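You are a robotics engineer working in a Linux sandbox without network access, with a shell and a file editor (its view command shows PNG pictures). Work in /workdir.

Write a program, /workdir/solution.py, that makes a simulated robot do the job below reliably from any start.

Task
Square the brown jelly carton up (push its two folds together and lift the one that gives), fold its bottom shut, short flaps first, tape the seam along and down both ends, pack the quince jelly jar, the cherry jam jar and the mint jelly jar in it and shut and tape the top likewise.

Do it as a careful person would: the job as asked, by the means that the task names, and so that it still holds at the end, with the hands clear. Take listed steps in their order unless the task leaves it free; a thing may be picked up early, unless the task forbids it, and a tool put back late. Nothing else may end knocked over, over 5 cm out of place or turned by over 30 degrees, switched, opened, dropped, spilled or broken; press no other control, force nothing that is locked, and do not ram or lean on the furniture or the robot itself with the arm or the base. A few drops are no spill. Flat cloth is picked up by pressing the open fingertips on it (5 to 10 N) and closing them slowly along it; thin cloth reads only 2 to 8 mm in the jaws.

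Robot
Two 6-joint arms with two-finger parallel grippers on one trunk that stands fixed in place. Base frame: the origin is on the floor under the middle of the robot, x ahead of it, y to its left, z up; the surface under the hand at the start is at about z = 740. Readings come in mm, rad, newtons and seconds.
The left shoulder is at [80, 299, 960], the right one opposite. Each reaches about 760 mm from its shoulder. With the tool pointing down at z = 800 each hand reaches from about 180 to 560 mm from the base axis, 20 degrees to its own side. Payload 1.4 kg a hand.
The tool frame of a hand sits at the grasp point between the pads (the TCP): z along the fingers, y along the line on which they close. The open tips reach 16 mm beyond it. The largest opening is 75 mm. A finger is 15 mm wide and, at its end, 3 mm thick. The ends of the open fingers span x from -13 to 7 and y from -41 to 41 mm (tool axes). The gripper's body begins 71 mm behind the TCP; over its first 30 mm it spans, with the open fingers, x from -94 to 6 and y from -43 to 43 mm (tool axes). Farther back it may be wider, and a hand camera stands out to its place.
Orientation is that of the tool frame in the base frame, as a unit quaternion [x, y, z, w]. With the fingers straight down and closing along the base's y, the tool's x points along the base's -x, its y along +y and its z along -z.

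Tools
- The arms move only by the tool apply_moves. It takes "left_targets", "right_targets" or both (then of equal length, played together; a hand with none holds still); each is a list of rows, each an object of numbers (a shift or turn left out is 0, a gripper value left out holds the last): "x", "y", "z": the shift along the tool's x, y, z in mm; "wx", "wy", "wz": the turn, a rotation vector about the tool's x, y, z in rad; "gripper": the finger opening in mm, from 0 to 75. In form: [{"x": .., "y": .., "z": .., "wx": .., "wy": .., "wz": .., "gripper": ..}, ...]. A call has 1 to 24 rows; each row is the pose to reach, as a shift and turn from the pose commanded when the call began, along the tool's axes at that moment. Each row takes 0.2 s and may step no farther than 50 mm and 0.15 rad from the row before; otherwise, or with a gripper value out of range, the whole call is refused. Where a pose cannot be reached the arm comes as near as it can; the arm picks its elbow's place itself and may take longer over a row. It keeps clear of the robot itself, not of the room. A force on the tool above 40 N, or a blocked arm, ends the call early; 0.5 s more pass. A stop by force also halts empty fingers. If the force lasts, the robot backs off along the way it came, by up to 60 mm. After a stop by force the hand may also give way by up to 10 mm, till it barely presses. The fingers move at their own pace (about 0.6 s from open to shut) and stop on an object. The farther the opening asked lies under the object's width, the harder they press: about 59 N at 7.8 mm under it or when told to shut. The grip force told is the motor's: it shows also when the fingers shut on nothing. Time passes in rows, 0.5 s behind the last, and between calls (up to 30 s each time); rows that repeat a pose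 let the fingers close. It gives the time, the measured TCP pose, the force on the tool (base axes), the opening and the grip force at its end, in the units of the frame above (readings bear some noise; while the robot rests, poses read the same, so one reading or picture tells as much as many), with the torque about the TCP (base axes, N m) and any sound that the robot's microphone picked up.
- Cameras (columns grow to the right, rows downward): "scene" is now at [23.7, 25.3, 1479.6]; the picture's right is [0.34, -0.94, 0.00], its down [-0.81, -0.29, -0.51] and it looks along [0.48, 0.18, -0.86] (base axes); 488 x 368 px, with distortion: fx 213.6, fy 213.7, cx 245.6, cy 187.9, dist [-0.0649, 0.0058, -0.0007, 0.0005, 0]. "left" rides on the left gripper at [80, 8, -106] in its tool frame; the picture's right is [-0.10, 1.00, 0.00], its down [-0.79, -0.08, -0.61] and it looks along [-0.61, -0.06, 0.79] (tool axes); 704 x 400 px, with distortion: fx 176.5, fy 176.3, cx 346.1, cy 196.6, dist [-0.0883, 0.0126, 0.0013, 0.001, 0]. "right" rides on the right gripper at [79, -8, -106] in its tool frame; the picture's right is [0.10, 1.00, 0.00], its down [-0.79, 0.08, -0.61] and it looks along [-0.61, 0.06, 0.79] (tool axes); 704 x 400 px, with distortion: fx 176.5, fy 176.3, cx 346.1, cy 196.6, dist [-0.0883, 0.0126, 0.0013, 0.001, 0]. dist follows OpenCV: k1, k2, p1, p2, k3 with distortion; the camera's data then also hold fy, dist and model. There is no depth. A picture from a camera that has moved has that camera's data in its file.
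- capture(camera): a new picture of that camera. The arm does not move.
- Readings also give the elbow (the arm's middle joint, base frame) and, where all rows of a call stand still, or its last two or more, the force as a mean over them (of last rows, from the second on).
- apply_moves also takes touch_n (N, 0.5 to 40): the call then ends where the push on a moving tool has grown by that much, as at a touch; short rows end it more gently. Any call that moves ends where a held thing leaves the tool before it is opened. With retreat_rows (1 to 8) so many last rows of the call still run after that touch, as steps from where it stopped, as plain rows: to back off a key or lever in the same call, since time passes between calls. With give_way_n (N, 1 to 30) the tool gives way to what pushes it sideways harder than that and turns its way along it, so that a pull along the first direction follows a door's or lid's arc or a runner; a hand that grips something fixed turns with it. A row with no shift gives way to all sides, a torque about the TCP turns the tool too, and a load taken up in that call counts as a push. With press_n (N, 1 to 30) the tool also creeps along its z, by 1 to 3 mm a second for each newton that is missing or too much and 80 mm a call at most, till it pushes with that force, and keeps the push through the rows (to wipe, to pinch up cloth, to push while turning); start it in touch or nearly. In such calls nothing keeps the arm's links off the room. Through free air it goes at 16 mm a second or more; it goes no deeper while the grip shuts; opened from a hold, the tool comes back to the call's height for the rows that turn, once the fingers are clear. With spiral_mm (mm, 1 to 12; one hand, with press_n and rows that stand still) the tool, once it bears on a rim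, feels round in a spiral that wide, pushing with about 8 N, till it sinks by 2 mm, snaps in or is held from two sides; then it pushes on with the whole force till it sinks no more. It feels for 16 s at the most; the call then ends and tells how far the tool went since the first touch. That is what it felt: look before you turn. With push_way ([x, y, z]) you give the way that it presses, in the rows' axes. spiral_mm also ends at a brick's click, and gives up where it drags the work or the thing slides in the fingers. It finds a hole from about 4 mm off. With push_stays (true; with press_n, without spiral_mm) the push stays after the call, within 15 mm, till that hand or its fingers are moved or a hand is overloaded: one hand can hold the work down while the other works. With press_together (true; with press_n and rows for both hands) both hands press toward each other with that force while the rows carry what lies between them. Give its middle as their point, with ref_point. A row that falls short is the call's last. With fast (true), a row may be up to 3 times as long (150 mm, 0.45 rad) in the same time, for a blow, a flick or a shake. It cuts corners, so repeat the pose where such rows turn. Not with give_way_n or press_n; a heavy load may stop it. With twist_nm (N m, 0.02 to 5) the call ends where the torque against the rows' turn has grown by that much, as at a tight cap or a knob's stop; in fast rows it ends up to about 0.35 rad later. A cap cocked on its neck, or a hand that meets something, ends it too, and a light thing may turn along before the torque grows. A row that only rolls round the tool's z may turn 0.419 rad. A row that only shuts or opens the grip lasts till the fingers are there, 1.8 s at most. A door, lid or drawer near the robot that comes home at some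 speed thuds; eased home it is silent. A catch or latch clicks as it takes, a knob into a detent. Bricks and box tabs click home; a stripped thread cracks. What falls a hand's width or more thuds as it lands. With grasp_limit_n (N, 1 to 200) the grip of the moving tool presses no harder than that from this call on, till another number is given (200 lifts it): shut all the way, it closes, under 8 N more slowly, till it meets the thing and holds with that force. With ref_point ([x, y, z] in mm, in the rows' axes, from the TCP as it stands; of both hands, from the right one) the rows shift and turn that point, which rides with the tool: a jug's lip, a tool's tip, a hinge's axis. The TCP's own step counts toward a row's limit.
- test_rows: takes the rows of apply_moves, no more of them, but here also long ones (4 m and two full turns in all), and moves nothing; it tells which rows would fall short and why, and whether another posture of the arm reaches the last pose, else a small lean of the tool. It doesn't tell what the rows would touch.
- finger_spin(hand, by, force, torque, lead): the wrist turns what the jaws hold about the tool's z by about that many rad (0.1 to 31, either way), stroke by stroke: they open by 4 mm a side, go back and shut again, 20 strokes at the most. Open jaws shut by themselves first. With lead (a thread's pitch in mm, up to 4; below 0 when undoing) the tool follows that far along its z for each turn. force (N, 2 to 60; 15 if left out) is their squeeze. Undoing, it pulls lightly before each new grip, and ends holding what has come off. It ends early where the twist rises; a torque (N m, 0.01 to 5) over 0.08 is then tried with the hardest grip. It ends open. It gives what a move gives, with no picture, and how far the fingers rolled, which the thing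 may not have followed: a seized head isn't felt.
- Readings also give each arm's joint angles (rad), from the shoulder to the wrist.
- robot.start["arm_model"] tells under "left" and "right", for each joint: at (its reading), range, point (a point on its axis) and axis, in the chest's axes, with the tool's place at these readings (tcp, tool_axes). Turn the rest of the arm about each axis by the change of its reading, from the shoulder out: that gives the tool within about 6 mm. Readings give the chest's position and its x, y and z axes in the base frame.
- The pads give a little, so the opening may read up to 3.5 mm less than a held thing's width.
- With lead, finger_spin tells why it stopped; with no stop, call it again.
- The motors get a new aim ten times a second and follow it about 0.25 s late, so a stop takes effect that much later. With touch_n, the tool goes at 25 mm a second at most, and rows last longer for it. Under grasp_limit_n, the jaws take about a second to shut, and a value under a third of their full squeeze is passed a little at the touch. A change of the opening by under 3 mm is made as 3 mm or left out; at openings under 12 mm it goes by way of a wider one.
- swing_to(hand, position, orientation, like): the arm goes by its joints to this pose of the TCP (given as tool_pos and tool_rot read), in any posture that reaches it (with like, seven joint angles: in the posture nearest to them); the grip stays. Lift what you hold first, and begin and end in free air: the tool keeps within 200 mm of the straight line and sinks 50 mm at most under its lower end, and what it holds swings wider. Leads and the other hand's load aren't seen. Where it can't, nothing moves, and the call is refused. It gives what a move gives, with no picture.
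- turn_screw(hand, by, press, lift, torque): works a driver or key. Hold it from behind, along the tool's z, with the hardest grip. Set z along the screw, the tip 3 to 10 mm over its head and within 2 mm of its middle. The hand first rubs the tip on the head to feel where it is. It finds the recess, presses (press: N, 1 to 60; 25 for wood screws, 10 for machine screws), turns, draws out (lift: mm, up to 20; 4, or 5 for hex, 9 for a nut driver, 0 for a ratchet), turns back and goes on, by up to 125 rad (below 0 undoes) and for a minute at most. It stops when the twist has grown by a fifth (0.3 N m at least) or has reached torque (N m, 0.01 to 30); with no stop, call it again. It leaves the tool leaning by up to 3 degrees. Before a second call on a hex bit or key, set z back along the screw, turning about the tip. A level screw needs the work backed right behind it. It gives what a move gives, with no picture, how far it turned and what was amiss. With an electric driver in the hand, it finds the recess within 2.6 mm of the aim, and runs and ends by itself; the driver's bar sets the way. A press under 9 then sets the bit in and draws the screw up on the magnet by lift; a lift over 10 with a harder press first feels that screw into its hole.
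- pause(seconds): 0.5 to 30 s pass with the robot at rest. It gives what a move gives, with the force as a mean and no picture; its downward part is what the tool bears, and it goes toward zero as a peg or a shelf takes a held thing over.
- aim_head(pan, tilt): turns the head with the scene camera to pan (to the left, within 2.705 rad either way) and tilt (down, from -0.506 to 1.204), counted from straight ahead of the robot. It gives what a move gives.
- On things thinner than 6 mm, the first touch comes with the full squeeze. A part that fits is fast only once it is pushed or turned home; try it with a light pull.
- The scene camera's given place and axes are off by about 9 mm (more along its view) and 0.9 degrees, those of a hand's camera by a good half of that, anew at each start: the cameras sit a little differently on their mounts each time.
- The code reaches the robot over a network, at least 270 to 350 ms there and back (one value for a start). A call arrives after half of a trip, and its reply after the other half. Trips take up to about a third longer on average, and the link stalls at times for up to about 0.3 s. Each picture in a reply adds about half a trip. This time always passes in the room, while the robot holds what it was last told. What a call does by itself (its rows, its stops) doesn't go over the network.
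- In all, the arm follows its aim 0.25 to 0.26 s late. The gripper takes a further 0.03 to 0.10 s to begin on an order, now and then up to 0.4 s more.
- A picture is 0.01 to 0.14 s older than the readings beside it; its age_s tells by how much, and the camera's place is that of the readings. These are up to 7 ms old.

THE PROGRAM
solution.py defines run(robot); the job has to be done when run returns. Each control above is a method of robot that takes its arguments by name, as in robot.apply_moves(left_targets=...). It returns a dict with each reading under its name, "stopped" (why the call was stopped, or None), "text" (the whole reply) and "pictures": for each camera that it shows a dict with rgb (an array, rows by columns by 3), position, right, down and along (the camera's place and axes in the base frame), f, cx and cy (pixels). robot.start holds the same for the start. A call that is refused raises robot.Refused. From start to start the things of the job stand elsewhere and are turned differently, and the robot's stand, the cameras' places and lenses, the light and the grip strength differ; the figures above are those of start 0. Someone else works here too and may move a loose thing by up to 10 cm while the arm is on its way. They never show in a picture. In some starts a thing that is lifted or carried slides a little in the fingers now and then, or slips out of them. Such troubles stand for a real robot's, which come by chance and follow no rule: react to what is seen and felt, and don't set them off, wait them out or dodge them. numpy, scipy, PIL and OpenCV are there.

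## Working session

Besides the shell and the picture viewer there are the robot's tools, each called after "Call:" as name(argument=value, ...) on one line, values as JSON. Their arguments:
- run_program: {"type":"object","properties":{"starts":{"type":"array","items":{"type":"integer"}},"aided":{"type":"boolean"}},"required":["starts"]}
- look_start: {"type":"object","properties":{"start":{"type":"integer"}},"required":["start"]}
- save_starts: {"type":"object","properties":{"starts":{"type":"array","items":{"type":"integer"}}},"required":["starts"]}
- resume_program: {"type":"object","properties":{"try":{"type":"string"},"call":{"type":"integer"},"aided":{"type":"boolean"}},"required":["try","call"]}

Start 0 reads:
clock: 0.0
left_tool_pos: [274.8, 284.2, 1033.4]
left_tool_rot: [0.0, 1.0, 0.003, -0.001]
left_ft_force: [-0.3, 0.2, 0.0]
left_moment: [0.02, -0.01, 0.01]
left_grip_width: 74.9
left_finger_force: 0.1
left_joint angles: [0.065, -0.028, 0.0, 1.641, 1.531, 1.576, 0.065]
left_elbow: [72.9, 298.9, 1223.9]
right_tool_pos: [273.2, -0.7, 976.6]
right_tool_rot: [-0.001, 1.0, 0.004, 0.001]
right_ft_force: [-0.5, -0.7, 0.2]
right_moment: [-0.01, 0.01, -0.01]
right_grip_width: 74.9
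right_finger_force: 0.0
right_joint angles: [0.859, 0.48, 0.0, 1.241, 1.414, 1.567, 0.857]
right_elbow: [153.2, -193.0, 1194.0]
chest position: [0.1, 0.0, 960.2]
chest axes: [[1.0, 0.0, 0.0], [0.0, 1.0, 0.0], [0.0, 0.0, 1.0]]
head pan, tilt: [0.349, 1.033]
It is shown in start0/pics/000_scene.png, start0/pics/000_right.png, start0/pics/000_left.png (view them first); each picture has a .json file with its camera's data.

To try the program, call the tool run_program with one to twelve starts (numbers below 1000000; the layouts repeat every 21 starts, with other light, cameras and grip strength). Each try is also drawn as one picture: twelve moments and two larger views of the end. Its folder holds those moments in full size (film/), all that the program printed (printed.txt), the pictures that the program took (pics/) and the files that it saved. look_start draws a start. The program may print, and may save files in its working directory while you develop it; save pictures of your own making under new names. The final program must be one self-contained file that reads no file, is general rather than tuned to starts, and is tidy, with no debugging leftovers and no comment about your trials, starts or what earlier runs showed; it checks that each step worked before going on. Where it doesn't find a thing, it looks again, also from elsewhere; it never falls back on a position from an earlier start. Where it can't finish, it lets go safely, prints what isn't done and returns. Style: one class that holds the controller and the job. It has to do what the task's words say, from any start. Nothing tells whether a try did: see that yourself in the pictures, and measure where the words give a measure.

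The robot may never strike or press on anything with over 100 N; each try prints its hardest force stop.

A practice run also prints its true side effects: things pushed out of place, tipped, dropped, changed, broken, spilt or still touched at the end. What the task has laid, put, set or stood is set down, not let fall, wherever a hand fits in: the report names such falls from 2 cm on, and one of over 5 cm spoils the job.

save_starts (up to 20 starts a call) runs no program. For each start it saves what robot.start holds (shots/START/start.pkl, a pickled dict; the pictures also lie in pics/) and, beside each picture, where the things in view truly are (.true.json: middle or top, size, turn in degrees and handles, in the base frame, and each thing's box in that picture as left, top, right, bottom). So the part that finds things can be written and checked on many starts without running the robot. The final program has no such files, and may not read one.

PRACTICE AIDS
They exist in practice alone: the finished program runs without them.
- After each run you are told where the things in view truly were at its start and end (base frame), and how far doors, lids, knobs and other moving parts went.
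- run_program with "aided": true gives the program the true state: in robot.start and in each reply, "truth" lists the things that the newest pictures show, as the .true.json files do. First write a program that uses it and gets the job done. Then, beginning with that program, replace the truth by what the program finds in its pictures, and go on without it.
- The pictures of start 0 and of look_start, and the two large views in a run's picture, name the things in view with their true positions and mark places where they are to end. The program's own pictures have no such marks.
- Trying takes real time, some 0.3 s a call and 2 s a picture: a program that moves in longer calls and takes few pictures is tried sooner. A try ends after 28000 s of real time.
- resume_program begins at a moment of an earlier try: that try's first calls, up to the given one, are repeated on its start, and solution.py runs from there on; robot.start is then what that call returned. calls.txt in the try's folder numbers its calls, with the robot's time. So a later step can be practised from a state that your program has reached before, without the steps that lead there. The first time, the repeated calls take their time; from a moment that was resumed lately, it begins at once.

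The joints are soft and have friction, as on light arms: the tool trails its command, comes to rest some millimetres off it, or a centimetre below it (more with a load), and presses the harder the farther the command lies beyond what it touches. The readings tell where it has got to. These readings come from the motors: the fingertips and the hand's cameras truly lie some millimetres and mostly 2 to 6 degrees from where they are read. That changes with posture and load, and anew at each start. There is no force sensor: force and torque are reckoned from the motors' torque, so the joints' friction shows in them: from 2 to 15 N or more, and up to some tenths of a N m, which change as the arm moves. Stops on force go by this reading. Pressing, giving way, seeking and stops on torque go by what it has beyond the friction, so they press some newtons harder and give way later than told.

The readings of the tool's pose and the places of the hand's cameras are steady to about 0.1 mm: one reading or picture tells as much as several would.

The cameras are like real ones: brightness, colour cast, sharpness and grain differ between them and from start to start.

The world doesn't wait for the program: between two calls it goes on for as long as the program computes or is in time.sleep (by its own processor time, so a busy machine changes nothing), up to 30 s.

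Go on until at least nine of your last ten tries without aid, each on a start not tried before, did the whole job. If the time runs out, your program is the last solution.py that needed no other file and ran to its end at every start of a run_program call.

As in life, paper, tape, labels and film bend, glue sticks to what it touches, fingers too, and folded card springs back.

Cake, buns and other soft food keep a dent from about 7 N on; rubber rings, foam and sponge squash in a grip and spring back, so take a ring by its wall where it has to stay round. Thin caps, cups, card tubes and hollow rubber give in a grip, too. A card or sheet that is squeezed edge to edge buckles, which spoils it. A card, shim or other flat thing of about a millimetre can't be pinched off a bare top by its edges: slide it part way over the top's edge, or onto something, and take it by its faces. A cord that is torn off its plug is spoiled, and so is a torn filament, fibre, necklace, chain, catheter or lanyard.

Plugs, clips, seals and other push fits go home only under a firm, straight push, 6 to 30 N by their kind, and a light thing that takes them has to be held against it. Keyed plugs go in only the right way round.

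```bash
cd /workdir; ls -laR . | head -50; nproc; free -g; python3 --version
```

```text
.:
total 16
drwxr-xr-x  4 agent agent 4096 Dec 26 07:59 .
drwxr-xr-x 22 root  root  4096 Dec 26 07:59 ..
drwxr-xr-x  2 agent agent 4096 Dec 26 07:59 pics
drwxr-xr-x  3 agent agent 4096 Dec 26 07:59 start0

./pics:
total 8
drwxr-xr-x 2 agent agent 4096 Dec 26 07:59 .
drwxr-xr-x 4 agent agent 4096 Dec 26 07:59 ..

./start0:
total 12
drwxr-xr-x 3 agent agent 4096 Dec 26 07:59 .
drwxr-xr-x 4 agent agent 4096 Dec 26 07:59 ..
drwxr-xr-x 2 agent agent 4096 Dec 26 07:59 pics

./start0/pics:
total 1144
drwxr-xr-x 2 agent agent   4096 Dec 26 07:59 .
drwxr-xr-x 3 agent agent   4096 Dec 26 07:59 ..
-rw-r--r-- 1 agent agent    271 Jan  1  1970 000_left.json
-rw-r--r-- 1 agent agent 454155 Jan  1  1970 000_left.png
-rw-r--r-- 1 agent agent    271 Jan  1  1970 000_right.json
-rw-r--r-- 1 agent agent 431045 Jan  1  1970 000_right.png
-rw-r--r-- 1 agent agent    272 Jan  1  1970 000_scene.json
-rw-r--r-- 1 agent agent 259601 Jan  1  1970 000_scene.png
2
               total        used        free      shared  buff/cache   available
Mem:               3           0           3           0           0           3
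Swap:              0           0           0
Python 3.13.15
```

View /workdir/start0/pics/000_scene.png

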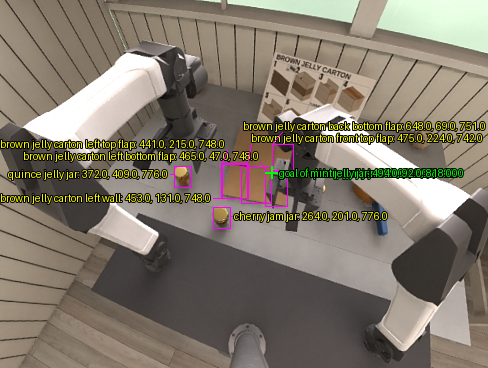

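View /workdir/start0/pics/000_right.png

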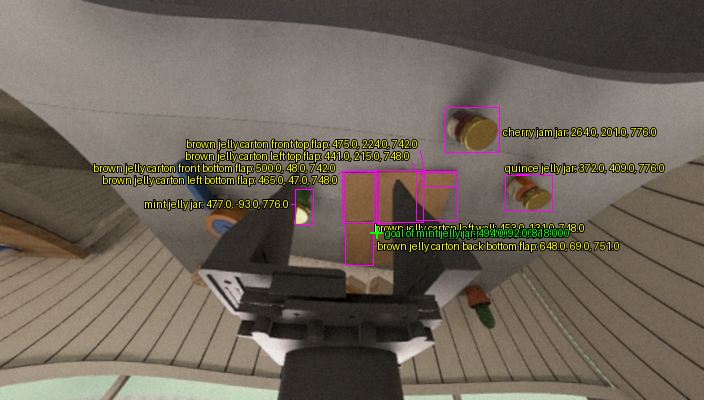

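View /workdir/start0/pics/000_left.png

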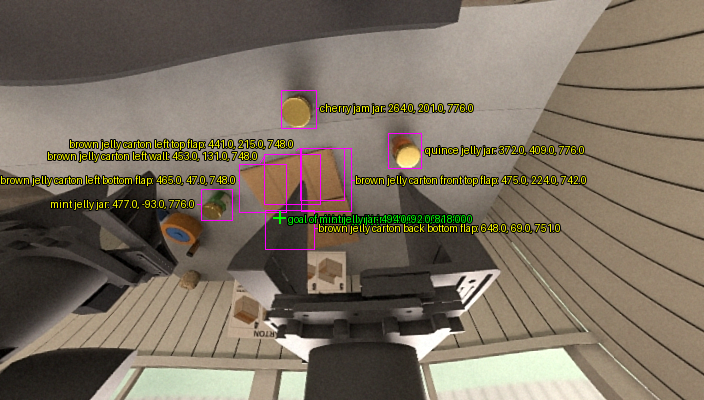

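Call:
save_starts(starts=[0,1,2,3,4,5,6,7,8,9,10,11,12,13,14,15,16,17,18,19])

```text
shots/0: start.pkl, pics/000_scene.true.json, pics/000_right.true.json, pics/000_left.true.json
shots/1: start.pkl, pics/000_scene.true.json, pics/000_right.true.json, pics/000_left.true.json
shots/2: start.pkl, pics/000_scene.true.json, pics/000_right.true.json, pics/000_left.true.json
shots/3: start.pkl, pics/000_scene.true.json, pics/000_right.true.json, pics/000_left.true.json
shots/4: start.pkl, pics/000_scene.true.json, pics/000_right.true.json, pics/000_left.true.json
shots/5: start.pkl, pics/000_scene.true.json, pics/000_right.true.json, pics/000_left.true.json
shots/6: start.pkl, pics/000_scene.true.json, pics/000_right.true.json, pics/000_left.true.json
shots/7: start.pkl, pics/000_scene.true.json, pics/000_right.true.json, pics/000_left.true.json
shots/8: start.pkl, pics/000_scene.true.json, pics/000_right.true.json, pics/000_left.true.json
shots/9: start.pkl, pics/000_scene.true.json, pics/000_right.true.json, pics/000_left.true.json
shots/10: start.pkl, pics/000_scene.true.json, pics/000_right.true.json, pics/000_left.true.json
shots/11: start.pkl, pics/000_scene.true.json, pics/000_right.true.json, pics/000_left.true.json
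shots/12: start.pkl, pics/000_scene.true.json, pics/000_right.true.json, pics/000_left.true.json
shots/13: start.pkl, pics/000_scene.true.json, pics/000_right.true.json, pics/000_left.true.json
shots/14: start.pkl, pics/000_scene.true.json, pics/000_right.true.json, pics/000_left.true.json
shots/15: start.pkl, pics/000_scene.true.json, pics/000_right.true.json, pics/000_left.true.json
shots/16: start.pkl, pics/000_scene.true.json, pics/000_right.true.json, pics/000_left.true.json
shots/17: start.pkl, pics/000_scene.true.json, pics/000_right.true.json, pics/000_left.true.json
shots/18: start.pkl, pics/000_scene.true.json, pics/000_right.true.json, pics/000_left.true.json
shots/19: start.pkl, pics/000_scene.true.json, pics/000_right.true.json, pics/000_left.true.json
```

```bash
cd /workdir; cat start0/pics/*.json; pip list 2>/dev/null; which gcc g++ cc
```

```text
{"position": [195.0, 292.1, 1138.9], "right": [0.0978, 0.9952, 0.0057], "down": [0.7884, -0.081, 0.61], "along": [0.6074, -0.0552, -0.7924], "f": 176.5, "cx": 346.1, "cy": 196.6, "fy": 176.3, "dist": [-0.0883, 0.0126, 0.0013, 0.001, 0], "model": "radial", "age_s": 0.028}{"position": [193.7, -9.5, 1081.5], "right": [-0.1004, 0.995, 0.0082], "down": [0.7867, 0.0744, 0.6128], "along": [0.6091, 0.0679, -0.7901], "f": 176.5, "cx": 346.1, "cy": 196.6, "fy": 176.3, "dist": [-0.0883, 0.0126, 0.0013, 0.001, 0], "model": "radial", "age_s": 0.042}{"position": [23.7, 25.3, 1479.6], "right": [0.342, -0.9397, 0.0], "down": [-0.8069, -0.2936, -0.5125], "along": [0.4816, 0.1753, -0.8587], "f": 213.6, "cx": 245.6, "cy": 187.9, "fy": 213.7, "dist": [-0.0649, 0.0058, -0.0007, 0.0005, 0], "model": "radial", "age_s": 0.045}which: no gcc in (/usr/local/sbin:/usr/local/bin:/usr/sbin:/usr/bin:/sbin:/bin)
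which: no g++ in (/usr/local/sbin:/usr/local/bin:/usr/sbin:/usr/bin:/sbin:/bin)
which: no cc in (/usr/local/sbin:/usr/local/bin:/usr/sbin:/usr/bin:/sbin:/bin)
```

```bash
cd /workdir; ls shots/0 shots/0/pics; cat shots/0/pics/000_scene.true.json; echo; cat shots/0/pics/000_left.true.json; echo; python3 -c "
import pickle, numpy as np, scipy, cv2, PIL
print(np.__version__, scipy.__version__, cv2.__version__, PIL.__version__)
s=pickle.load(open('shots/0/start.pkl','rb'))
for k,v in s.items():
    if k!='pictures': print(k,v)
for k,v in s['pictures'].items():
    print(k,{a:(b if a!='rgb' else b.shape) for a,b in v.items()})
"
```

```text
shots/0:
pics
start.pkl

shots/0/pics:
000_left.json
000_left.png
000_left.true.json
000_right.json
000_right.png
000_right.true.json
000_scene.json
000_scene.png
000_scene.true.json
{"time_s": 0.0, "things": [{"name": "quince jelly jar", "centre": [372.0, 409.0, 776.0], "size": [54.0, 54.0, 72.0], "yaw": 60.0, "tilt": 0, "foot_top_z": [740.0, 812.0], "box": [174, 166, 191, 187]}, {"name": "brown jelly carton inside", "top": [494.0, 92.0, 818.0], "size": [208.0, 138.0], "yaw": 8.0}, {"name": "cherry jam jar", "centre": [264.0, 201.0, 776.0], "size": [54.0, 54.0, 72.0], "yaw": 71.0, "tilt": 0, "foot_top_z": [740.0, 812.0], "box": [213, 207, 230, 228]}, {"name": "mint jelly jar", "centre": [477.0, -93.0, 776.0], "size": [54.0, 54.0, 72.0], "yaw": 130.0, "tilt": 0, "foot_top_z": [740.0, 812.0]}, {"name": "brown jelly carton left bottom flap", "centre": [465.0, 47.0, 748.0], "handles": [[493.0, 21.0, 749.0]], "moves": "turns", "axis": [0.99, 0.14, 0.03], "pivot": [459.0, 85.0, 748.0], "now": 0.0, "shut_open": [90.0, 0.0], "box": [265, 171, 287, 206]}, {"name": "brown jelly carton left wall", "centre": [453.0, 131.0, 748.0], "moves": "turns",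 "axis": [0.14, -0.99, 0.0], "pivot": [527.0, 142.0, 749.0], "now": 2.0, "shut_open": [90.0, 0.0], "box": [241, 167, 271, 203]}, {"name": "brown jelly carton front bottom flap", "centre": [500.0, 48.0, 742.0], "handles": [[469.0, 14.0, 742.0]], "moves": "turns", "axis": [-0.99, -0.14, 0.0], "pivot": [495.0, 86.0, 742.0], "now": 0.0, "shut_open": [90.0, 0.0]}, {"name": "brown jelly carton left top flap", "centre": [441.0, 215.0, 748.0], "handles": [[437.0, 245.0, 748.0]], "moves": "turns", "axis": [-0.99, -0.14, -0.03], "pivot": [446.0, 178.0, 748.0], "now": 0.0, "shut_open": [90.0, 0.0], "box": [222, 164, 248, 198]}, {"name": "brown jelly carton front top flap", "centre": [475.0, 224.0, 742.0], "handles": [[471.0, 254.0, 742.0]], "moves": "turns", "axis": [0.99, 0.14, 0.0], "pivot": [480.0, 186.0, 742.0], "now": 0.0, "shut_open": [90.0, 0.0], "box": [221, 163, 247, 198]}, {"name": "brown jelly carton back bottom flap", "centre": [648.0, 69.0, 751.0], "handles": [[688.0, 45.0, 751.0]], "moves": "turns", "axis": [0.99, 0.14, 0.0], "pivot": [643.0, 107.0, 751.0], "now": 0.0, "shut_open": [90.0, 0.0], "box": [272, 144, 293, 170]}]}
{"time_s": 0.0, "things": [{"name": "quince jelly jar", "centre": [372.0, 409.0, 776.0], "size": [54.0, 54.0, 72.0], "yaw": 60.0, "tilt": 0, "foot_top_z": [740.0, 812.0], "box": [388, 133, 421, 168]}, {"name": "brown jelly carton inside", "top": [494.0, 92.0, 818.0], "size": [208.0, 138.0], "yaw": 8.0}, {"name": "cherry jam jar", "centre": [264.0, 201.0, 776.0], "size": [54.0, 54.0, 72.0], "yaw": 71.0, "tilt": 0, "foot_top_z": [740.0, 812.0], "box": [281, 90, 316, 128]}, {"name": "mint jelly jar", "centre": [477.0, -93.0, 776.0], "size": [54.0, 54.0, 72.0], "yaw": 130.0, "tilt": 0, "foot_top_z": [740.0, 812.0], "box": [201, 189, 232, 220]}, {"name":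 "brown jelly carton left bottom flap", "centre": [465.0, 47.0, 748.0], "handles": [[493.0, 21.0, 749.0]], "moves": "turns", "axis": [0.99, 0.14, 0.03], "pivot": [459.0, 85.0, 748.0], "now": 0.0, "shut_open": [90.0, 0.0], "box": [239, 164, 286, 212]}, {"name": "brown jelly carton left wall", "centre": [453.0, 131.0, 748.0], "moves": "turns", "axis": [0.14, -0.99, 0.0], "pivot": [527.0, 142.0, 749.0], "now": 2.0, "shut_open": [90.0, 0.0], "box": [264, 154, 320, 204]}, {"name": "brown jelly carton front bottom flap", "centre": [500.0, 48.0, 742.0], "handles": [[469.0, 14.0, 742.0]], "moves": "turns", "axis": [-0.99, -0.14, 0.0], "pivot": [495.0, 86.0, 742.0], "now": 0.0, "shut_open": [90.0, 0.0]}, {"name": "brown jelly carton left top flap", "centre": [441.0, 215.0, 748.0], "handles": [[437.0, 245.0, 748.0]], "moves": "turns", "axis": [-0.99, -0.14, -0.03], "pivot": [446.0, 178.0, 748.0], "now": 0.0, "shut_open": [90.0, 0.0], "box": [300, 148, 344, 200]}, {"name": "brown jelly carton front top flap", "centre": [475.0, 224.0, 742.0], "handles": [[471.0, 254.0, 742.0]], "moves": "turns", "axis": [0.99, 0.14, 0.0], "pivot": [480.0, 186.0, 742.0], "now": 0.0, "shut_open": [90.0, 0.0], "box": [301, 148, 351, 211]}, {"name": "brown jelly carton back bottom flap", "centre": [648.0, 69.0, 751.0], "handles": [[688.0, 45.0, 751.0]], "moves": "turns", "axis": [0.99, 0.14, 0.0], "pivot": [643.0, 107.0, 751.0], "now": 0.0, "shut_open": [90.0, 0.0], "box": [265, 210, 314, 249]}]}
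2.3.5 1.16.1 4.12.0 12.3.0
stopped None
text clock: 0.0
left_tool_pos: [274.8, 284.2, 1033.4]
left_tool_rot: [0.0, 1.0, 0.003, -0.001]
left_ft_force: [-0.3, 0.2, 0.0]
left_moment: [0.02, -0.01, 0.01]
left_grip_width: 74.9
left_finger_force: 0.1
left_joint angles: [0.065, -0.028, 0.0, 1.641, 1.531, 1.576, 0.065]
left_elbow: [72.9, 298.9, 1223.9]
right_tool_pos: [273.2, -0.7, 976.6]
right_tool_rot: [-0.001, 1.0, 0.004, 0.001]
right_ft_force: [-0.5, -0.7, 0.2]
right_moment: [-0.01, 0.01, -0.01]
right_grip_width: 74.9
right_finger_force: 0.0
right_joint angles: [0.859, 0.48, 0.0, 1.241, 1.414, 1.567, 0.857]
right_elbow: [153.2, -193.0, 1194.0]
chest position: [0.1, 0.0, 960.2]
chest axes: [[1.0, 0.0, 0.0], [0.0, 1.0, 0.0], [0.0, 0.0, 1.0]]
head pan, tilt: [0.349, 1.033]
clock 0.0
left_tool_pos [274.8, 284.2, 1033.4]
left_tool_rot [0.0, 1.0, 0.003, -0.001]
left_ft_force [-0.3, 0.2, 0.0]
left_moment [0.02, -0.01, 0.01]
left_grip_width 74.9
left_finger_force 0.1
left_joint angles [0.065, -0.028, 0.0, 1.641, 1.531, 1.576, 0.065]
left_elbow [72.9, 298.9, 1223.9]
right_tool_pos [273.2, -0.7, 976.6]
right_tool_rot [-0.001, 1.0, 0.004, 0.001]
right_ft_force [-0.5, -0.7, 0.2]
right_moment [-0.01, 0.01, -0.01]
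right_grip_width 74.9
right_finger_force 0.0
right_joint angles [0.859, 0.48, 0.0, 1.241, 1.414, 1.567, 0.857]
right_elbow [153.2, -193.0, 1194.0]
chest position [0.1, 0.0, 960.2]
chest axes [[1.0, 0.0, 0.0], [0.0, 1.0, 0.0], [0.0, 0.0, 1.0]]
head pan, tilt [0.349, 1.033]
arm_model {'left': {'at': [0.06405, -0.02827, 0.0, 1.64043, 1.53065, 1.57568, 0.06388], 'range': [[-2.58309, 3.01942], [-1.53589, 2.05949], [0.0, 0.0], [0.03491, 3.05433], [-1.53589, 1.53589], [0.03491, 3.10669], [-2.05949, 2.05949]], 'point': [[60.0, 300.0, -40.9], [80.0, 298.7, 0.0], [80.0, 298.7, 0.0], [72.5, 299.2, 263.9], [319.3, 283.3, 313.7], [358.6, 280.8, 239.6], [319.2, 283.5, 204.4]], 'axis': [[0.0, 0.0, -1.0], [0.064, 0.9979, 0.0], [0.0, 0.0, 0.0], [0.064, 0.9979, 0.0], [0.064, 0.9979, 0.0], [0.998, -0.064, -0.0014], [0.0011, -0.0049, 1.0]], 'slides': [False, False, False, False, False, False, False], 'tcp': [275.0, 284.2, 73.4], 'tool_axes': [[-1.0, 0.0002, 0.0011], [0.0002, 1.0, 0.0049], [-0.0011, 0.0049, -1.0]]}, 'right': {'at': [0.85905, 0.48014, 0.0, 1.24163, 1.41354, 1.56696, 0.85643], 'range': [[-2.58309, 3.01942], [-1.53589, 2.05949], [0.0, 0.0], [0.03491, 3.05433], [-1.53589, 1.53589], [0.03491, 3.10669], [-2.05949, 2.05949]], 'point': [[60.0, -300.0, -40.9], [73.0, -284.8, 0.0], [73.0, -284.8, 0.0], [152.7, -192.5, 234.1], [316.8, -2.3, 256.6], [342.9, 28.0, 182.8], [317.2, -1.7, 147.3]], 'axis': [[0.0, 0.0, 1.0], [-0.7572, 0.6532, 0.0], [0.0, 0.0, 0.0], [-0.7572, 0.6532, 0.0], [-0.7572, 0.6532, 0.0], [-0.6532, -0.7572, -0.0062], [0.0011, 0.0072, -1.0]], 'slides': [False, False, False, False, False, False, False], 'tcp': [273.3, -0.9, 16.3], 'tool_axes': [[-1.0, -0.0026, -0.0011], [-0.0026, 1.0, 0.0072], [0.0011, 0.0072, -1.0]]}}
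scene {'position': array([  23.7,   25.3, 1479.6]), 'right': array([ 0.342 , -0.9397,  0.    ]), 'down': array([-0.8069, -0.2936, -0.5125]), 'along': array([ 0.4816,  0.1753, -0.8587]), 'f': 213.6, 'cx': 245.6, 'cy': 187.9, 'fy': 213.7, 'dist': array([-0.0649,  0.0058, -0.0007,  0.0005,  0.    ]), 'model': 'radial', 'age_s': 0.045, 'rgb': (368, 488, 3)}
right {'position': array([ 193.7,   -9.5, 1081.5]), 'right': array([-0.1004,  0.995 ,  0.0082]), 'down': array([0.7867, 0.0744, 0.6128]), 'along': array([ 0.6091,  0.0679, -0.7901]), 'f': 176.5, 'cx': 346.1, 'cy': 196.6, 'fy': 176.3, 'dist': array([-0.0883,  0.0126,  0.0013,  0.001 ,  0.    ]), 'model': 'radial', 'age_s': 0.042, 'rgb': (400, 704, 3)}
left {'position': array([ 195. ,  292.1, 1138.9]), 'right': array([0.0978, 0.9952, 0.0057]), 'down': array([ 0.7884, -0.081 ,  0.61  ]), 'along': array([ 0.6074, -0.0552, -0.7924]), 'f': 176.5, 'cx': 346.1, 'cy': 196.6, 'fy': 176.3, 'dist': array([-0.0883,  0.0126,  0.0013,  0.001 ,  0.    ]), 'model': 'radial', 'age_s': 0.028, 'rgb': (400, 704, 3)}
```

Call:
look_start(start=1)

```text
clock: 0.0
left_tool_pos: [277.5, 443.9, 974.6]
left_tool_rot: [-0.003, 1.0, 0.009, -0.004]
left_ft_force: [0.3, 0.6, -0.1]
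left_moment: [0.02, 0.02, 0.0]
left_grip_width: 75.0
left_finger_force: 0.2
left_joint angles: [-0.494, 0.098, 0.0, 1.745, 1.297, 1.59, -0.489]
left_elbow: [100.0, 322.0, 1223.1]
right_tool_pos: [341.8, -198.0, 975.5]
right_tool_rot: [0.0, 1.0, -0.004, -0.002]
right_ft_force: [0.8, 0.4, -0.4]
right_moment: [-0.03, -0.03, -0.03]
right_grip_width: 75.0
right_finger_force: 0.0
right_joint angles: [0.307, 0.272, 0.0, 1.534, 1.342, 1.578, 0.307]
right_elbow: [147.2, -273.0, 1214.0]
chest position: [-0.0, 0.2, 960.1]
chest axes: [[1.0, 0.0, 0.0], [0.0, 1.0, 0.0], [0.0, 0.0, 1.0]]
head pan, tilt: [-0.295, 0.969]
pictures: runs/002_start1/pics/000_scene.png, runs/002_start1/pics/000_right.png, runs/002_start1/pics/000_left.png
```

```bash
cd /workdir; mkdir -p tmp; cat > tools_mont.py <<'EOF'
import sys, cv2, numpy as np
def mont(files, out, cols=3, scale=1.0, labels=True):
    ims=[cv2.imread(f) for f in files]
    ims=[cv2.resize(i,None,fx=scale,fy=scale,interpolation=cv2.INTER_CUBIC if scale>1 else cv2.INTER_AREA) for i in ims]
    h=max(i.shape[0] for i in ims); w=max(i.shape[1] for i in ims)
    rows=(len(ims)+cols-1)//cols
    M=np.zeros((rows*h,cols*w,3),np.uint8)
    for k,i in enumerate(ims):
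        r,c=divmod(k,cols)
        M[r*h:r*h+i.shape[0],c*w:c*w+i.shape[1]]=i
        if labels: cv2.putText(M,'/'.join(files[k].split('/')[-3:])[-34:],(c*w+3,r*h+14),cv2.FONT_HERSHEY_SIMPLEX,0.45,(0,255,255),1)
    cv2.imwrite(out,M)
if __name__=='__main__':
    mont(sys.argv[4:],sys.argv[1],int(sys.argv[2]),float(sys.argv[3]))
EOF
python3 tools_mont.py tmp/m.png 4 1 $(for i in 0 1 2 3 4 5 6 7 8 9 10 11; do echo shots/$i/pics/000_scene.png; done)
python3 - <<'EOF'
import json,glob
for s in range(20):
    T={}
    for c in ['scene','left','right']:
        for t in json.load(open(f'/workdir/shots/{s}/pics/000_{c}.true.json'))['things']:
            T[t['name']]=t
    print('==',s)
    for n,t in T.items():
        if 'flap' in n: continue
        print('  ',n,{k:v for k,v in t.items() if k not in('name','box','moves','shut_open','tilt')})
EOF
```

```text
== 0
   quince jelly jar {'centre': [372.0, 409.0, 776.0], 'size': [54.0, 54.0, 72.0], 'yaw': 60.0, 'foot_top_z': [740.0, 812.0]}
   brown jelly carton inside {'top': [494.0, 92.0, 818.0], 'size': [208.0, 138.0], 'yaw': 8.0}
   cherry jam jar {'centre': [264.0, 201.0, 776.0], 'size': [54.0, 54.0, 72.0], 'yaw': 71.0, 'foot_top_z': [740.0, 812.0]}
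   mint jelly jar {'centre': [477.0, -93.0, 776.0], 'size': [54.0, 54.0, 72.0], 'yaw': 130.0, 'foot_top_z': [740.0, 812.0]}
   brown jelly carton left wall {'centre': [453.0, 131.0, 748.0], 'axis': [0.14, -0.99, 0.0], 'pivot': [527.0, 142.0, 749.0], 'now': 2.0}
== 1
   brown jelly carton {'centre': [520.0, -138.0, 742.0], 'size': [220.0, 101.0, 4.0], 'yaw': -90.0, 'foot_top_z': [740.0, 743.0]}
   quince jelly jar {'centre': [481.0, 163.0, 776.0], 'size': [54.0, 54.0, 72.0], 'yaw': 170.0, 'foot_top_z': [740.0, 812.0]}
   brown jelly carton inside {'top': [476.0, -138.0, 818.0], 'size': [208.0, 138.0], 'yaw': -90.0}
   cherry jam jar {'centre': [571.0, 134.0, 776.0], 'size': [54.0, 54.0, 72.0], 'yaw': -19.0, 'foot_top_z': [740.0, 812.0]}
   mint jelly jar {'centre': [349.0, -183.0, 776.0], 'size': [54.0, 54.0, 72.0], 'yaw': -81.0, 'foot_top_z': [740.0, 812.0]}
   brown jelly carton back wall {'centre': [521.0, -287.0, 751.0], 'axis': [-1.0, 0.0, 0.0], 'pivot': [521.0, -397.0, 749.0], 'now': 178.0}
   brown jelly carton left wall {'centre': [520.0, -102.0, 748.0], 'axis': [-1.0, 0.0, 0.0], 'pivot': [520.0, -177.0, 749.0], 'now': 2.0}
== 2
   quince jelly jar {'centre': [328.0, 112.0, 776.0], 'size': [54.0, 54.0, 72.0], 'yaw': 173.0, 'foot_top_z': [740.0, 812.0]}
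   brown jelly carton inside {'top': [431.0, 179.0, 818.0], 'size': [208.0, 138.0], 'yaw': -62.0}
   cherry jam jar {'centre': [430.0, 440.0, 776.0], 'size': [54.0, 54.0, 72.0], 'yaw': 23.0, 'foot_top_z': [740.0, 812.0]}
   mint jelly jar {'centre': [641.0, -50.0, 776.0], 'size': [54.0, 54.0, 72.0], 'yaw': -101.0, 'foot_top_z': [740.0, 812.0]}
   brown jelly carton left wall {'centre': [455.0, 231.0, 748.0], 'axis': [-0.89, -0.46, 0.0], 'pivot': [489.0, 165.0, 749.0], 'now': 2.0}
   brown jelly carton back wall {'centre': [540.0, 67.0, 751.0], 'axis': [-0.89, -0.46, 0.0], 'pivot': [591.0, -30.0, 749.0], 'now': 178.0}
== 3
   quince jelly jar {'centre': [329.0, -117.0, 776.0], 'size': [54.0, 54.0, 72.0], 'yaw': -61.0, 'foot_top_z': [740.0, 812.0]}
   brown jelly carton inside {'top': [461.0, -137.0, 818.0], 'size': [208.0, 138.0], 'yaw': -83.0}
   cherry jam jar {'centre': [556.0, 61.0, 776.0], 'size': [54.0, 54.0, 72.0], 'yaw': -54.0, 'foot_top_z': [740.0, 812.0]}
   mint jelly jar {'centre': [435.0, -468.0, 776.0], 'size': [54.0, 54.0, 72.0], 'yaw': -85.0, 'foot_top_z': [740.0, 812.0]}
   brown jelly carton back wall {'centre': [524.0, -280.0, 751.0], 'axis': [-0.99, -0.13, 0.0], 'pivot': [538.0, -389.0, 749.0], 'now': 178.0}
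   brown jelly carton left wall {'centre': [501.0, -97.0, 748.0], 'axis': [-0.99, -0.13, 0.0], 'pivot': [510.0, -171.0, 749.0], 'now': 2.0}
== 4
   quince jelly jar {'centre': [346.0, 211.0, 776.0], 'size': [54.0, 54.0, 72.0], 'yaw': 163.0, 'foot_top_z': [740.0, 812.0]}
   brown jelly carton inside {'top': [494.0, 168.0, 818.0], 'size': [208.0, 138.0], 'yaw': -124.0}
   cherry jam jar {'centre': [486.0, 344.0, 776.0], 'size': [54.0, 54.0, 72.0], 'yaw': 60.0, 'foot_top_z': [740.0, 812.0]}
   mint jelly jar {'centre': [514.0, -170.0, 776.0], 'size': [54.0, 54.0, 72.0], 'yaw': -66.0, 'foot_top_z': [740.0, 812.0]}
   brown jelly carton back wall {'centre': [446.0, 19.0, 751.0], 'axis': [-0.83, 0.56, 0.0], 'pivot': [384.0, -72.0, 749.0], 'now': 178.0}
   brown jelly carton left wall {'centre': [550.0, 172.0, 748.0], 'axis': [-0.83, 0.56, 0.0], 'pivot': [508.0, 110.0, 749.0], 'now': 2.0}
== 5
   quince jelly jar {'centre': [434.0, 376.0, 776.0], 'size': [54.0, 54.0, 72.0], 'yaw': 106.0, 'foot_top_z': [740.0, 812.0]}
   brown jelly carton inside {'top': [440.0, 136.0, 818.0], 'size': [208.0, 138.0], 'yaw': -110.0}
   cherry jam jar {'centre': [568.0, 309.0, 776.0], 'size': [54.0, 54.0, 72.0], 'yaw': 116.0, 'foot_top_z': [740.0, 812.0]}
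   mint jelly jar {'centre': [321.0, -145.0, 776.0], 'size': [54.0, 54.0, 72.0], 'yaw': 28.0, 'foot_top_z': [740.0, 812.0]}
   brown jelly carton back wall {'centre': [429.0, -20.0, 751.0], 'axis': [-0.94, 0.35, 0.0], 'pivot': [391.0, -123.0, 749.0], 'now': 178.0}
   brown jelly carton left wall {'centre': [494.0, 154.0, 748.0], 'axis': [-0.94, 0.35, 0.0], 'pivot': [467.0, 83.0, 749.0], 'now': 2.0}
== 6
   quince jelly jar {'centre': [517.0, 249.0, 776.0], 'size': [54.0, 54.0, 72.0], 'yaw': 7.0, 'foot_top_z': [740.0, 812.0]}
   brown jelly carton inside {'top': [435.0, 36.0, 818.0], 'size': [208.0, 138.0], 'yaw': -104.0}
   cherry jam jar {'centre': [635.0, -6.0, 776.0], 'size': [54.0, 54.0, 72.0], 'yaw': -33.0, 'foot_top_z': [740.0, 812.0]}
   mint jelly jar {'centre': [336.0, -267.0, 776.0], 'size': [54.0, 54.0, 72.0], 'yaw': -78.0, 'foot_top_z': [740.0, 812.0]}
   brown jelly carton back wall {'centre': [442.0, -121.0, 751.0], 'axis': [-0.97, 0.24, 0.0], 'pivot': [415.0, -227.0, 749.0], 'now': 178.0}
   brown jelly carton left wall {'centre': [487.0, 59.0, 748.0], 'axis': [-0.97, 0.24, 0.0], 'pivot': [468.0, -14.0, 749.0], 'now': 2.0}
   blue tape gun {'centre': [539.0, -406.0, 769.0], 'size': [307.0, 125.0, 58.0], 'yaw': 10.0, 'foot_top_z': [740.0, 798.0], 'handles': [[450.0, -439.0, 769.0]]}
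== 7
   quince jelly jar {'centre': [488.0, 300.0, 776.0], 'size': [54.0, 54.0, 72.0], 'yaw': 70.0, 'foot_top_z': [740.0, 812.0]}
   brown jelly carton inside {'top': [430.0, 1.0, 818.0], 'size': [208.0, 138.0], 'yaw': -58.0}
   cherry jam jar {'centre': [666.0, 246.0, 776.0], 'size': [54.0, 54.0, 72.0], 'yaw': 106.0, 'foot_top_z': [740.0, 812.0]}
   mint jelly jar {'centre': [383.0, -269.0, 776.0], 'size': [54.0, 54.0, 72.0], 'yaw': 15.0, 'foot_top_z': [740.0, 812.0]}
   brown jelly carton left wall {'centre': [450.0, 55.0, 748.0], 'axis': [-0.85, -0.53, 0.0], 'pivot': [489.0, -9.0, 749.0], 'now': 2.0}
   brown jelly carton back wall {'centre': [547.0, -103.0, 751.0], 'axis': [-0.85, -0.53, 0.0], 'pivot': [605.0, -196.0, 749.0], 'now': 178.0}
== 8
   quince jelly jar {'centre': [499.0, 202.0, 776.0], 'size': [54.0, 54.0, 72.0], 'yaw': 34.0, 'foot_top_z': [740.0, 812.0]}
   brown jelly carton inside {'top': [414.0, -8.0, 818.0], 'size': [208.0, 138.0], 'yaw': -112.0}
   cherry jam jar {'centre': [639.0, 112.0, 776.0], 'size': [54.0, 54.0, 72.0], 'yaw': 85.0, 'foot_top_z': [740.0, 812.0]}
   mint jelly jar {'centre': [588.0, -303.0, 776.0], 'size': [54.0, 54.0, 72.0], 'yaw': -22.0, 'foot_top_z': [740.0, 812.0]}
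   brown jelly carton back wall {'centre': [401.0, -164.0, 751.0], 'axis': [-0.93, 0.37, 0.0], 'pivot': [360.0, -266.0, 749.0], 'now': 178.0}
   brown jelly carton left wall {'centre': [469.0, 9.0, 748.0], 'axis': [-0.93, 0.37, 0.0], 'pivot': [441.0, -61.0, 749.0], 'now': 2.0}
== 9
   quince jelly jar {'centre': [501.0, 48.0, 776.0], 'size': [54.0, 54.0, 72.0], 'yaw': 147.0, 'foot_top_z': [740.0, 812.0]}
   brown jelly carton inside {'top': [521.0, -200.0, 818.0], 'size': [208.0, 138.0], 'yaw': -127.0}
   cherry jam jar {'centre': [308.0, -180.0, 776.0], 'size': [54.0, 54.0, 72.0], 'yaw': -93.0, 'foot_top_z': [740.0, 812.0]}
   mint jelly jar {'centre': [299.0, -549.0, 776.0], 'size': [54.0, 54.0, 72.0], 'yaw': -31.0, 'foot_top_z': [740.0, 812.0]}
   brown jelly carton back wall {'centre': [465.0, -347.0, 751.0], 'axis': [-0.8, 0.61, 0.0], 'pivot': [399.0, -434.0, 749.0], 'now': 178.0}
   brown jelly carton left wall {'centre': [578.0, -199.0, 748.0], 'axis': [-0.8, 0.61, 0.0], 'pivot': [532.0, -259.0, 749.0], 'now': 2.0}
== 10
   quince jelly jar {'centre': [367.0, 50.0, 776.0], 'size': [54.0, 54.0, 72.0], 'yaw': 95.0, 'foot_top_z': [740.0, 812.0]}
   brown jelly carton inside {'top': [463.0, 188.0, 818.0], 'size': [208.0, 138.0], 'yaw': -62.0}
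   cherry jam jar {'centre': [517.0, 378.0, 776.0], 'size': [54.0, 54.0, 72.0], 'yaw': -54.0, 'foot_top_z': [740.0, 812.0]}
   mint jelly jar {'centre': [451.0, -70.0, 776.0], 'size': [54.0, 54.0, 72.0], 'yaw': 66.0, 'foot_top_z': [740.0, 812.0]}
   brown jelly carton left wall {'centre': [486.0, 239.0, 748.0], 'axis': [-0.88, -0.47, 0.0], 'pivot': [521.0, 173.0, 749.0], 'now': 2.0}
   brown jelly carton back wall {'centre': [572.0, 76.0, 751.0], 'axis': [-0.88, -0.47, 0.0], 'pivot': [624.0, -21.0, 749.0], 'now': 178.0}
== 11
   quince jelly jar {'centre': [514.0, -2.0, 776.0], 'size': [54.0, 54.0, 72.0], 'yaw': -115.0, 'foot_top_z': [740.0, 812.0]}
   brown jelly carton inside {'top': [548.0, -180.0, 818.0], 'size': [208.0, 138.0], 'yaw': -152.0}
   cherry jam jar {'centre': [689.0, -18.0, 776.0], 'size': [54.0, 54.0, 72.0], 'yaw': 92.0, 'foot_top_z': [740.0, 812.0]}
   mint jelly jar {'centre': [401.0, -95.0, 776.0], 'size': [54.0, 54.0, 72.0], 'yaw': -78.0, 'foot_top_z': [740.0, 812.0]}
   brown jelly carton back wall {'centre': [436.0, -289.0, 751.0], 'axis': [-0.46, 0.89, 0.0], 'pivot': [339.0, -340.0, 749.0], 'now': 178.0}
   brown jelly carton left wall {'centre': [600.0, -203.0, 748.0], 'axis': [-0.46, 0.89, 0.0], 'pivot': [534.0, -238.0, 749.0], 'now': 2.0}
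   blue tape gun {'centre': [306.0, -527.0, 769.0], 'size': [307.0, 125.0, 58.0], 'yaw': -35.0, 'foot_top_z': [740.0, 798.0], 'handles': [[220.0, -487.0, 769.0]]}
== 12
   quince jelly jar {'centre': [760.0, 237.0, 776.0], 'size': [54.0, 54.0, 72.0], 'yaw': -120.0, 'foot_top_z': [740.0, 812.0]}
   brown jelly carton inside {'top': [537.0, 10.0, 818.0], 'size': [208.0, 138.0], 'yaw': 163.0}
   cherry jam jar {'centre': [544.0, 261.0, 776.0], 'size': [54.0, 54.0, 72.0], 'yaw': -121.0, 'foot_top_z': [740.0, 812.0]}
   mint jelly jar {'centre': [490.0, -302.0, 776.0], 'size': [54.0, 54.0, 72.0], 'yaw': 164.0, 'foot_top_z': [740.0, 812.0]}
   brown jelly carton back wall {'centre': [380.0, 11.0, 751.0], 'axis': [0.29, 0.96, 0.0], 'pivot': [275.0, 43.0, 749.0], 'now': 178.0}
   brown jelly carton right wall {'centre': [347.0, 22.0, 744.0], 'axis': [0.29, 0.96, 0.0], 'pivot': [419.0, 0.0, 743.0], 'now': 2.0}
   brown jelly carton left wall {'centre': [557.0, -43.0, 748.0], 'axis': [0.29, 0.96, 0.0], 'pivot': [486.0, -21.0, 749.0], 'now': 2.0}
== 13
   quince jelly jar {'centre': [332.0, 233.0, 776.0], 'size': [54.0, 54.0, 72.0], 'yaw': 123.0, 'foot_top_z': [740.0, 812.0]}
   brown jelly carton inside {'top': [474.0, 192.0, 818.0], 'size': [208.0, 138.0], 'yaw': -126.0}
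   cherry jam jar {'centre': [479.0, 371.0, 776.0], 'size': [54.0, 54.0, 72.0], 'yaw': 115.0, 'foot_top_z': [740.0, 812.0]}
   mint jelly jar {'centre': [362.0, -189.0, 776.0], 'size': [54.0, 54.0, 72.0], 'yaw': -76.0, 'foot_top_z': [740.0, 812.0]}
   brown jelly carton back wall {'centre': [421.0, 44.0, 751.0], 'axis': [-0.81, 0.59, 0.0], 'pivot': [356.0, -44.0, 749.0], 'now': 178.0}
   brown jelly carton left wall {'centre': [531.0, 194.0, 748.0], 'axis': [-0.81, 0.59, 0.0], 'pivot': [486.0, 133.0, 749.0], 'now': 2.0}
== 14
   quince jelly jar {'centre': [594.0, 201.0, 776.0], 'size': [54.0, 54.0, 72.0], 'yaw': -83.0, 'foot_top_z': [740.0, 812.0]}
   brown jelly carton inside {'top': [410.0, 52.0, 818.0], 'size': [208.0, 138.0], 'yaw': -179.0}
   cherry jam jar {'centre': [392.0, 242.0, 776.0], 'size': [54.0, 54.0, 72.0], 'yaw': 131.0, 'foot_top_z': [740.0, 812.0]}
   mint jelly jar {'centre': [393.0, -243.0, 776.0], 'size': [54.0, 54.0, 72.0], 'yaw': -53.0, 'foot_top_z': [740.0, 812.0]}
   brown jelly carton back wall {'centre': [260.0, 6.0, 751.0], 'axis': [-0.01, 1.0, 0.0], 'pivot': [150.0, 4.0, 749.0], 'now': 178.0}
   brown jelly carton left wall {'centre': [445.0, 8.0, 748.0], 'axis': [-0.01, 1.0, 0.0], 'pivot': [370.0, 7.0, 749.0], 'now': 2.0}
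   blue tape gun {'centre': [539.0, -406.0, 769.0], 'size': [307.0, 125.0, 58.0], 'yaw': 10.0, 'foot_top_z': [740.0, 798.0], 'handles': [[450.0, -439.0, 769.0]]}
== 15
   brown jelly carton {'centre': [501.0, -155.0, 742.0], 'size': [220.0, 101.0, 4.0], 'yaw': -96.0, 'foot_top_z': [740.0, 743.0]}
   quince jelly jar {'centre': [607.0, 189.0, 776.0], 'size': [54.0, 54.0, 72.0], 'yaw': -35.0, 'foot_top_z': [740.0, 812.0]}
   brown jelly carton inside {'top': [457.0, -151.0, 818.0], 'size': [208.0, 138.0], 'yaw': -96.0}
   cherry jam jar {'centre': [512.0, 142.0, 776.0], 'size': [54.0, 54.0, 72.0], 'yaw': 31.0, 'foot_top_z': [740.0, 812.0]}
   mint jelly jar {'centre': [268.0, -332.0, 776.0], 'size': [54.0, 54.0, 72.0], 'yaw': -16.0, 'foot_top_z': [740.0, 812.0]}
   brown jelly carton left wall {'centre': [505.0, -120.0, 748.0], 'axis': [-0.99, 0.1, 0.0], 'pivot': [497.0, -195.0, 749.0], 'now': 2.0}
   brown jelly carton back wall {'centre': [486.0, -304.0, 751.0], 'axis': [-0.99, 0.1, 0.0], 'pivot': [474.0, -414.0, 749.0], 'now': 178.0}
== 16
   quince jelly jar {'centre': [440.0, 344.0, 776.0], 'size': [54.0, 54.0, 72.0], 'yaw': -19.0, 'foot_top_z': [740.0, 812.0]}
   brown jelly carton inside {'top': [531.0, 155.0, 818.0], 'size': [208.0, 138.0], 'yaw': 179.0}
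   cherry jam jar {'centre': [648.0, 319.0, 776.0], 'size': [54.0, 54.0, 72.0], 'yaw': -87.0, 'foot_top_z': [740.0, 812.0]}
   mint jelly jar {'centre': [526.0, -114.0, 776.0], 'size': [54.0, 54.0, 72.0], 'yaw': 62.0, 'foot_top_z': [740.0, 812.0]}
   brown jelly carton back wall {'centre': [380.0, 112.0, 751.0], 'axis': [0.01, 1.0, 0.0], 'pivot': [270.0, 114.0, 749.0], 'now': 178.0}
   brown jelly carton left wall {'centre': [565.0, 110.0, 748.0], 'axis': [0.01, 1.0, 0.0], 'pivot': [490.0, 111.0, 749.0], 'now': 2.0}
== 17
   quince jelly jar {'centre': [378.0, 227.0, 776.0], 'size': [54.0, 54.0, 72.0], 'yaw': -114.0, 'foot_top_z': [740.0, 812.0]}
   brown jelly carton inside {'top': [477.0, 42.0, 818.0], 'size': [208.0, 138.0], 'yaw': -94.0}
   cherry jam jar {'centre': [695.0, 165.0, 776.0], 'size': [54.0, 54.0, 72.0], 'yaw': 164.0, 'foot_top_z': [740.0, 812.0]}
   mint jelly jar {'centre': [485.0, -277.0, 776.0], 'size': [54.0, 54.0, 72.0], 'yaw': -120.0, 'foot_top_z': [740.0, 812.0]}
   brown jelly carton back wall {'centre': [511.0, -111.0, 751.0], 'axis': [-1.0, 0.07, 0.0], 'pivot': [502.0, -221.0, 749.0], 'now': 178.0}
   brown jelly carton left wall {'centre': [524.0, 73.0, 748.0], 'axis': [-1.0, 0.07, 0.0], 'pivot': [519.0, -2.0, 749.0], 'now': 2.0}
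   blue tape gun {'centre': [539.0, -406.0, 769.0], 'size': [307.0, 125.0, 58.0], 'yaw': 10.0, 'foot_top_z': [740.0, 798.0], 'handles': [[450.0, -439.0, 769.0]]}
== 18
   brown jelly carton {'centre': [450.0, -38.0, 742.0], 'size': [220.0, 101.0, 4.0], 'yaw': -75.0, 'foot_top_z': [740.0, 743.0]}
   quince jelly jar {'centre': [640.0, 177.0, 776.0], 'size': [54.0, 54.0, 72.0], 'yaw': -172.0, 'foot_top_z': [740.0, 812.0]}
   brown jelly carton inside {'top': [407.0, -49.0, 818.0], 'size': [208.0, 138.0], 'yaw': -75.0}
   cherry jam jar {'centre': [465.0, 223.0, 776.0], 'size': [54.0, 54.0, 72.0], 'yaw': 2.0, 'foot_top_z': [740.0, 812.0]}
   mint jelly jar {'centre': [316.0, -172.0, 776.0], 'size': [54.0, 54.0, 72.0], 'yaw': 143.0, 'foot_top_z': [740.0, 812.0]}
   brown jelly carton left wall {'centre': [441.0, -4.0, 748.0], 'axis': [-0.97, -0.25, 0.0], 'pivot': [460.0, -76.0, 749.0], 'now': 2.0}
   brown jelly carton back wall {'centre': [488.0, -183.0, 751.0], 'axis': [-0.97, -0.25, 0.0], 'pivot': [516.0, -289.0, 749.0], 'now': 178.0}
== 19
   quince jelly jar {'centre': [526.0, 181.0, 776.0], 'size': [54.0, 54.0, 72.0], 'yaw': 167.0, 'foot_top_z': [740.0, 812.0]}
   brown jelly carton inside {'top': [506.0, -40.0, 818.0], 'size': [208.0, 138.0], 'yaw': -117.0}
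   cherry jam jar {'centre': [671.0, 142.0, 776.0], 'size': [54.0, 54.0, 72.0], 'yaw': 76.0, 'foot_top_z': [740.0, 812.0]}
   mint jelly jar {'centre': [293.0, -161.0, 776.0], 'size': [54.0, 54.0, 72.0], 'yaw': -175.0, 'foot_top_z': [740.0, 812.0]}
   brown jelly carton back wall {'centre': [478.0, -194.0, 751.0], 'axis': [-0.89, 0.45, 0.0], 'pivot': [428.0, -292.0, 749.0], 'now': 178.0}
   brown jelly carton left wall {'centre': [562.0, -29.0, 748.0], 'axis': [-0.89, 0.45, 0.0], 'pivot': [528.0, -96.0, 749.0], 'now': 2.0}
```

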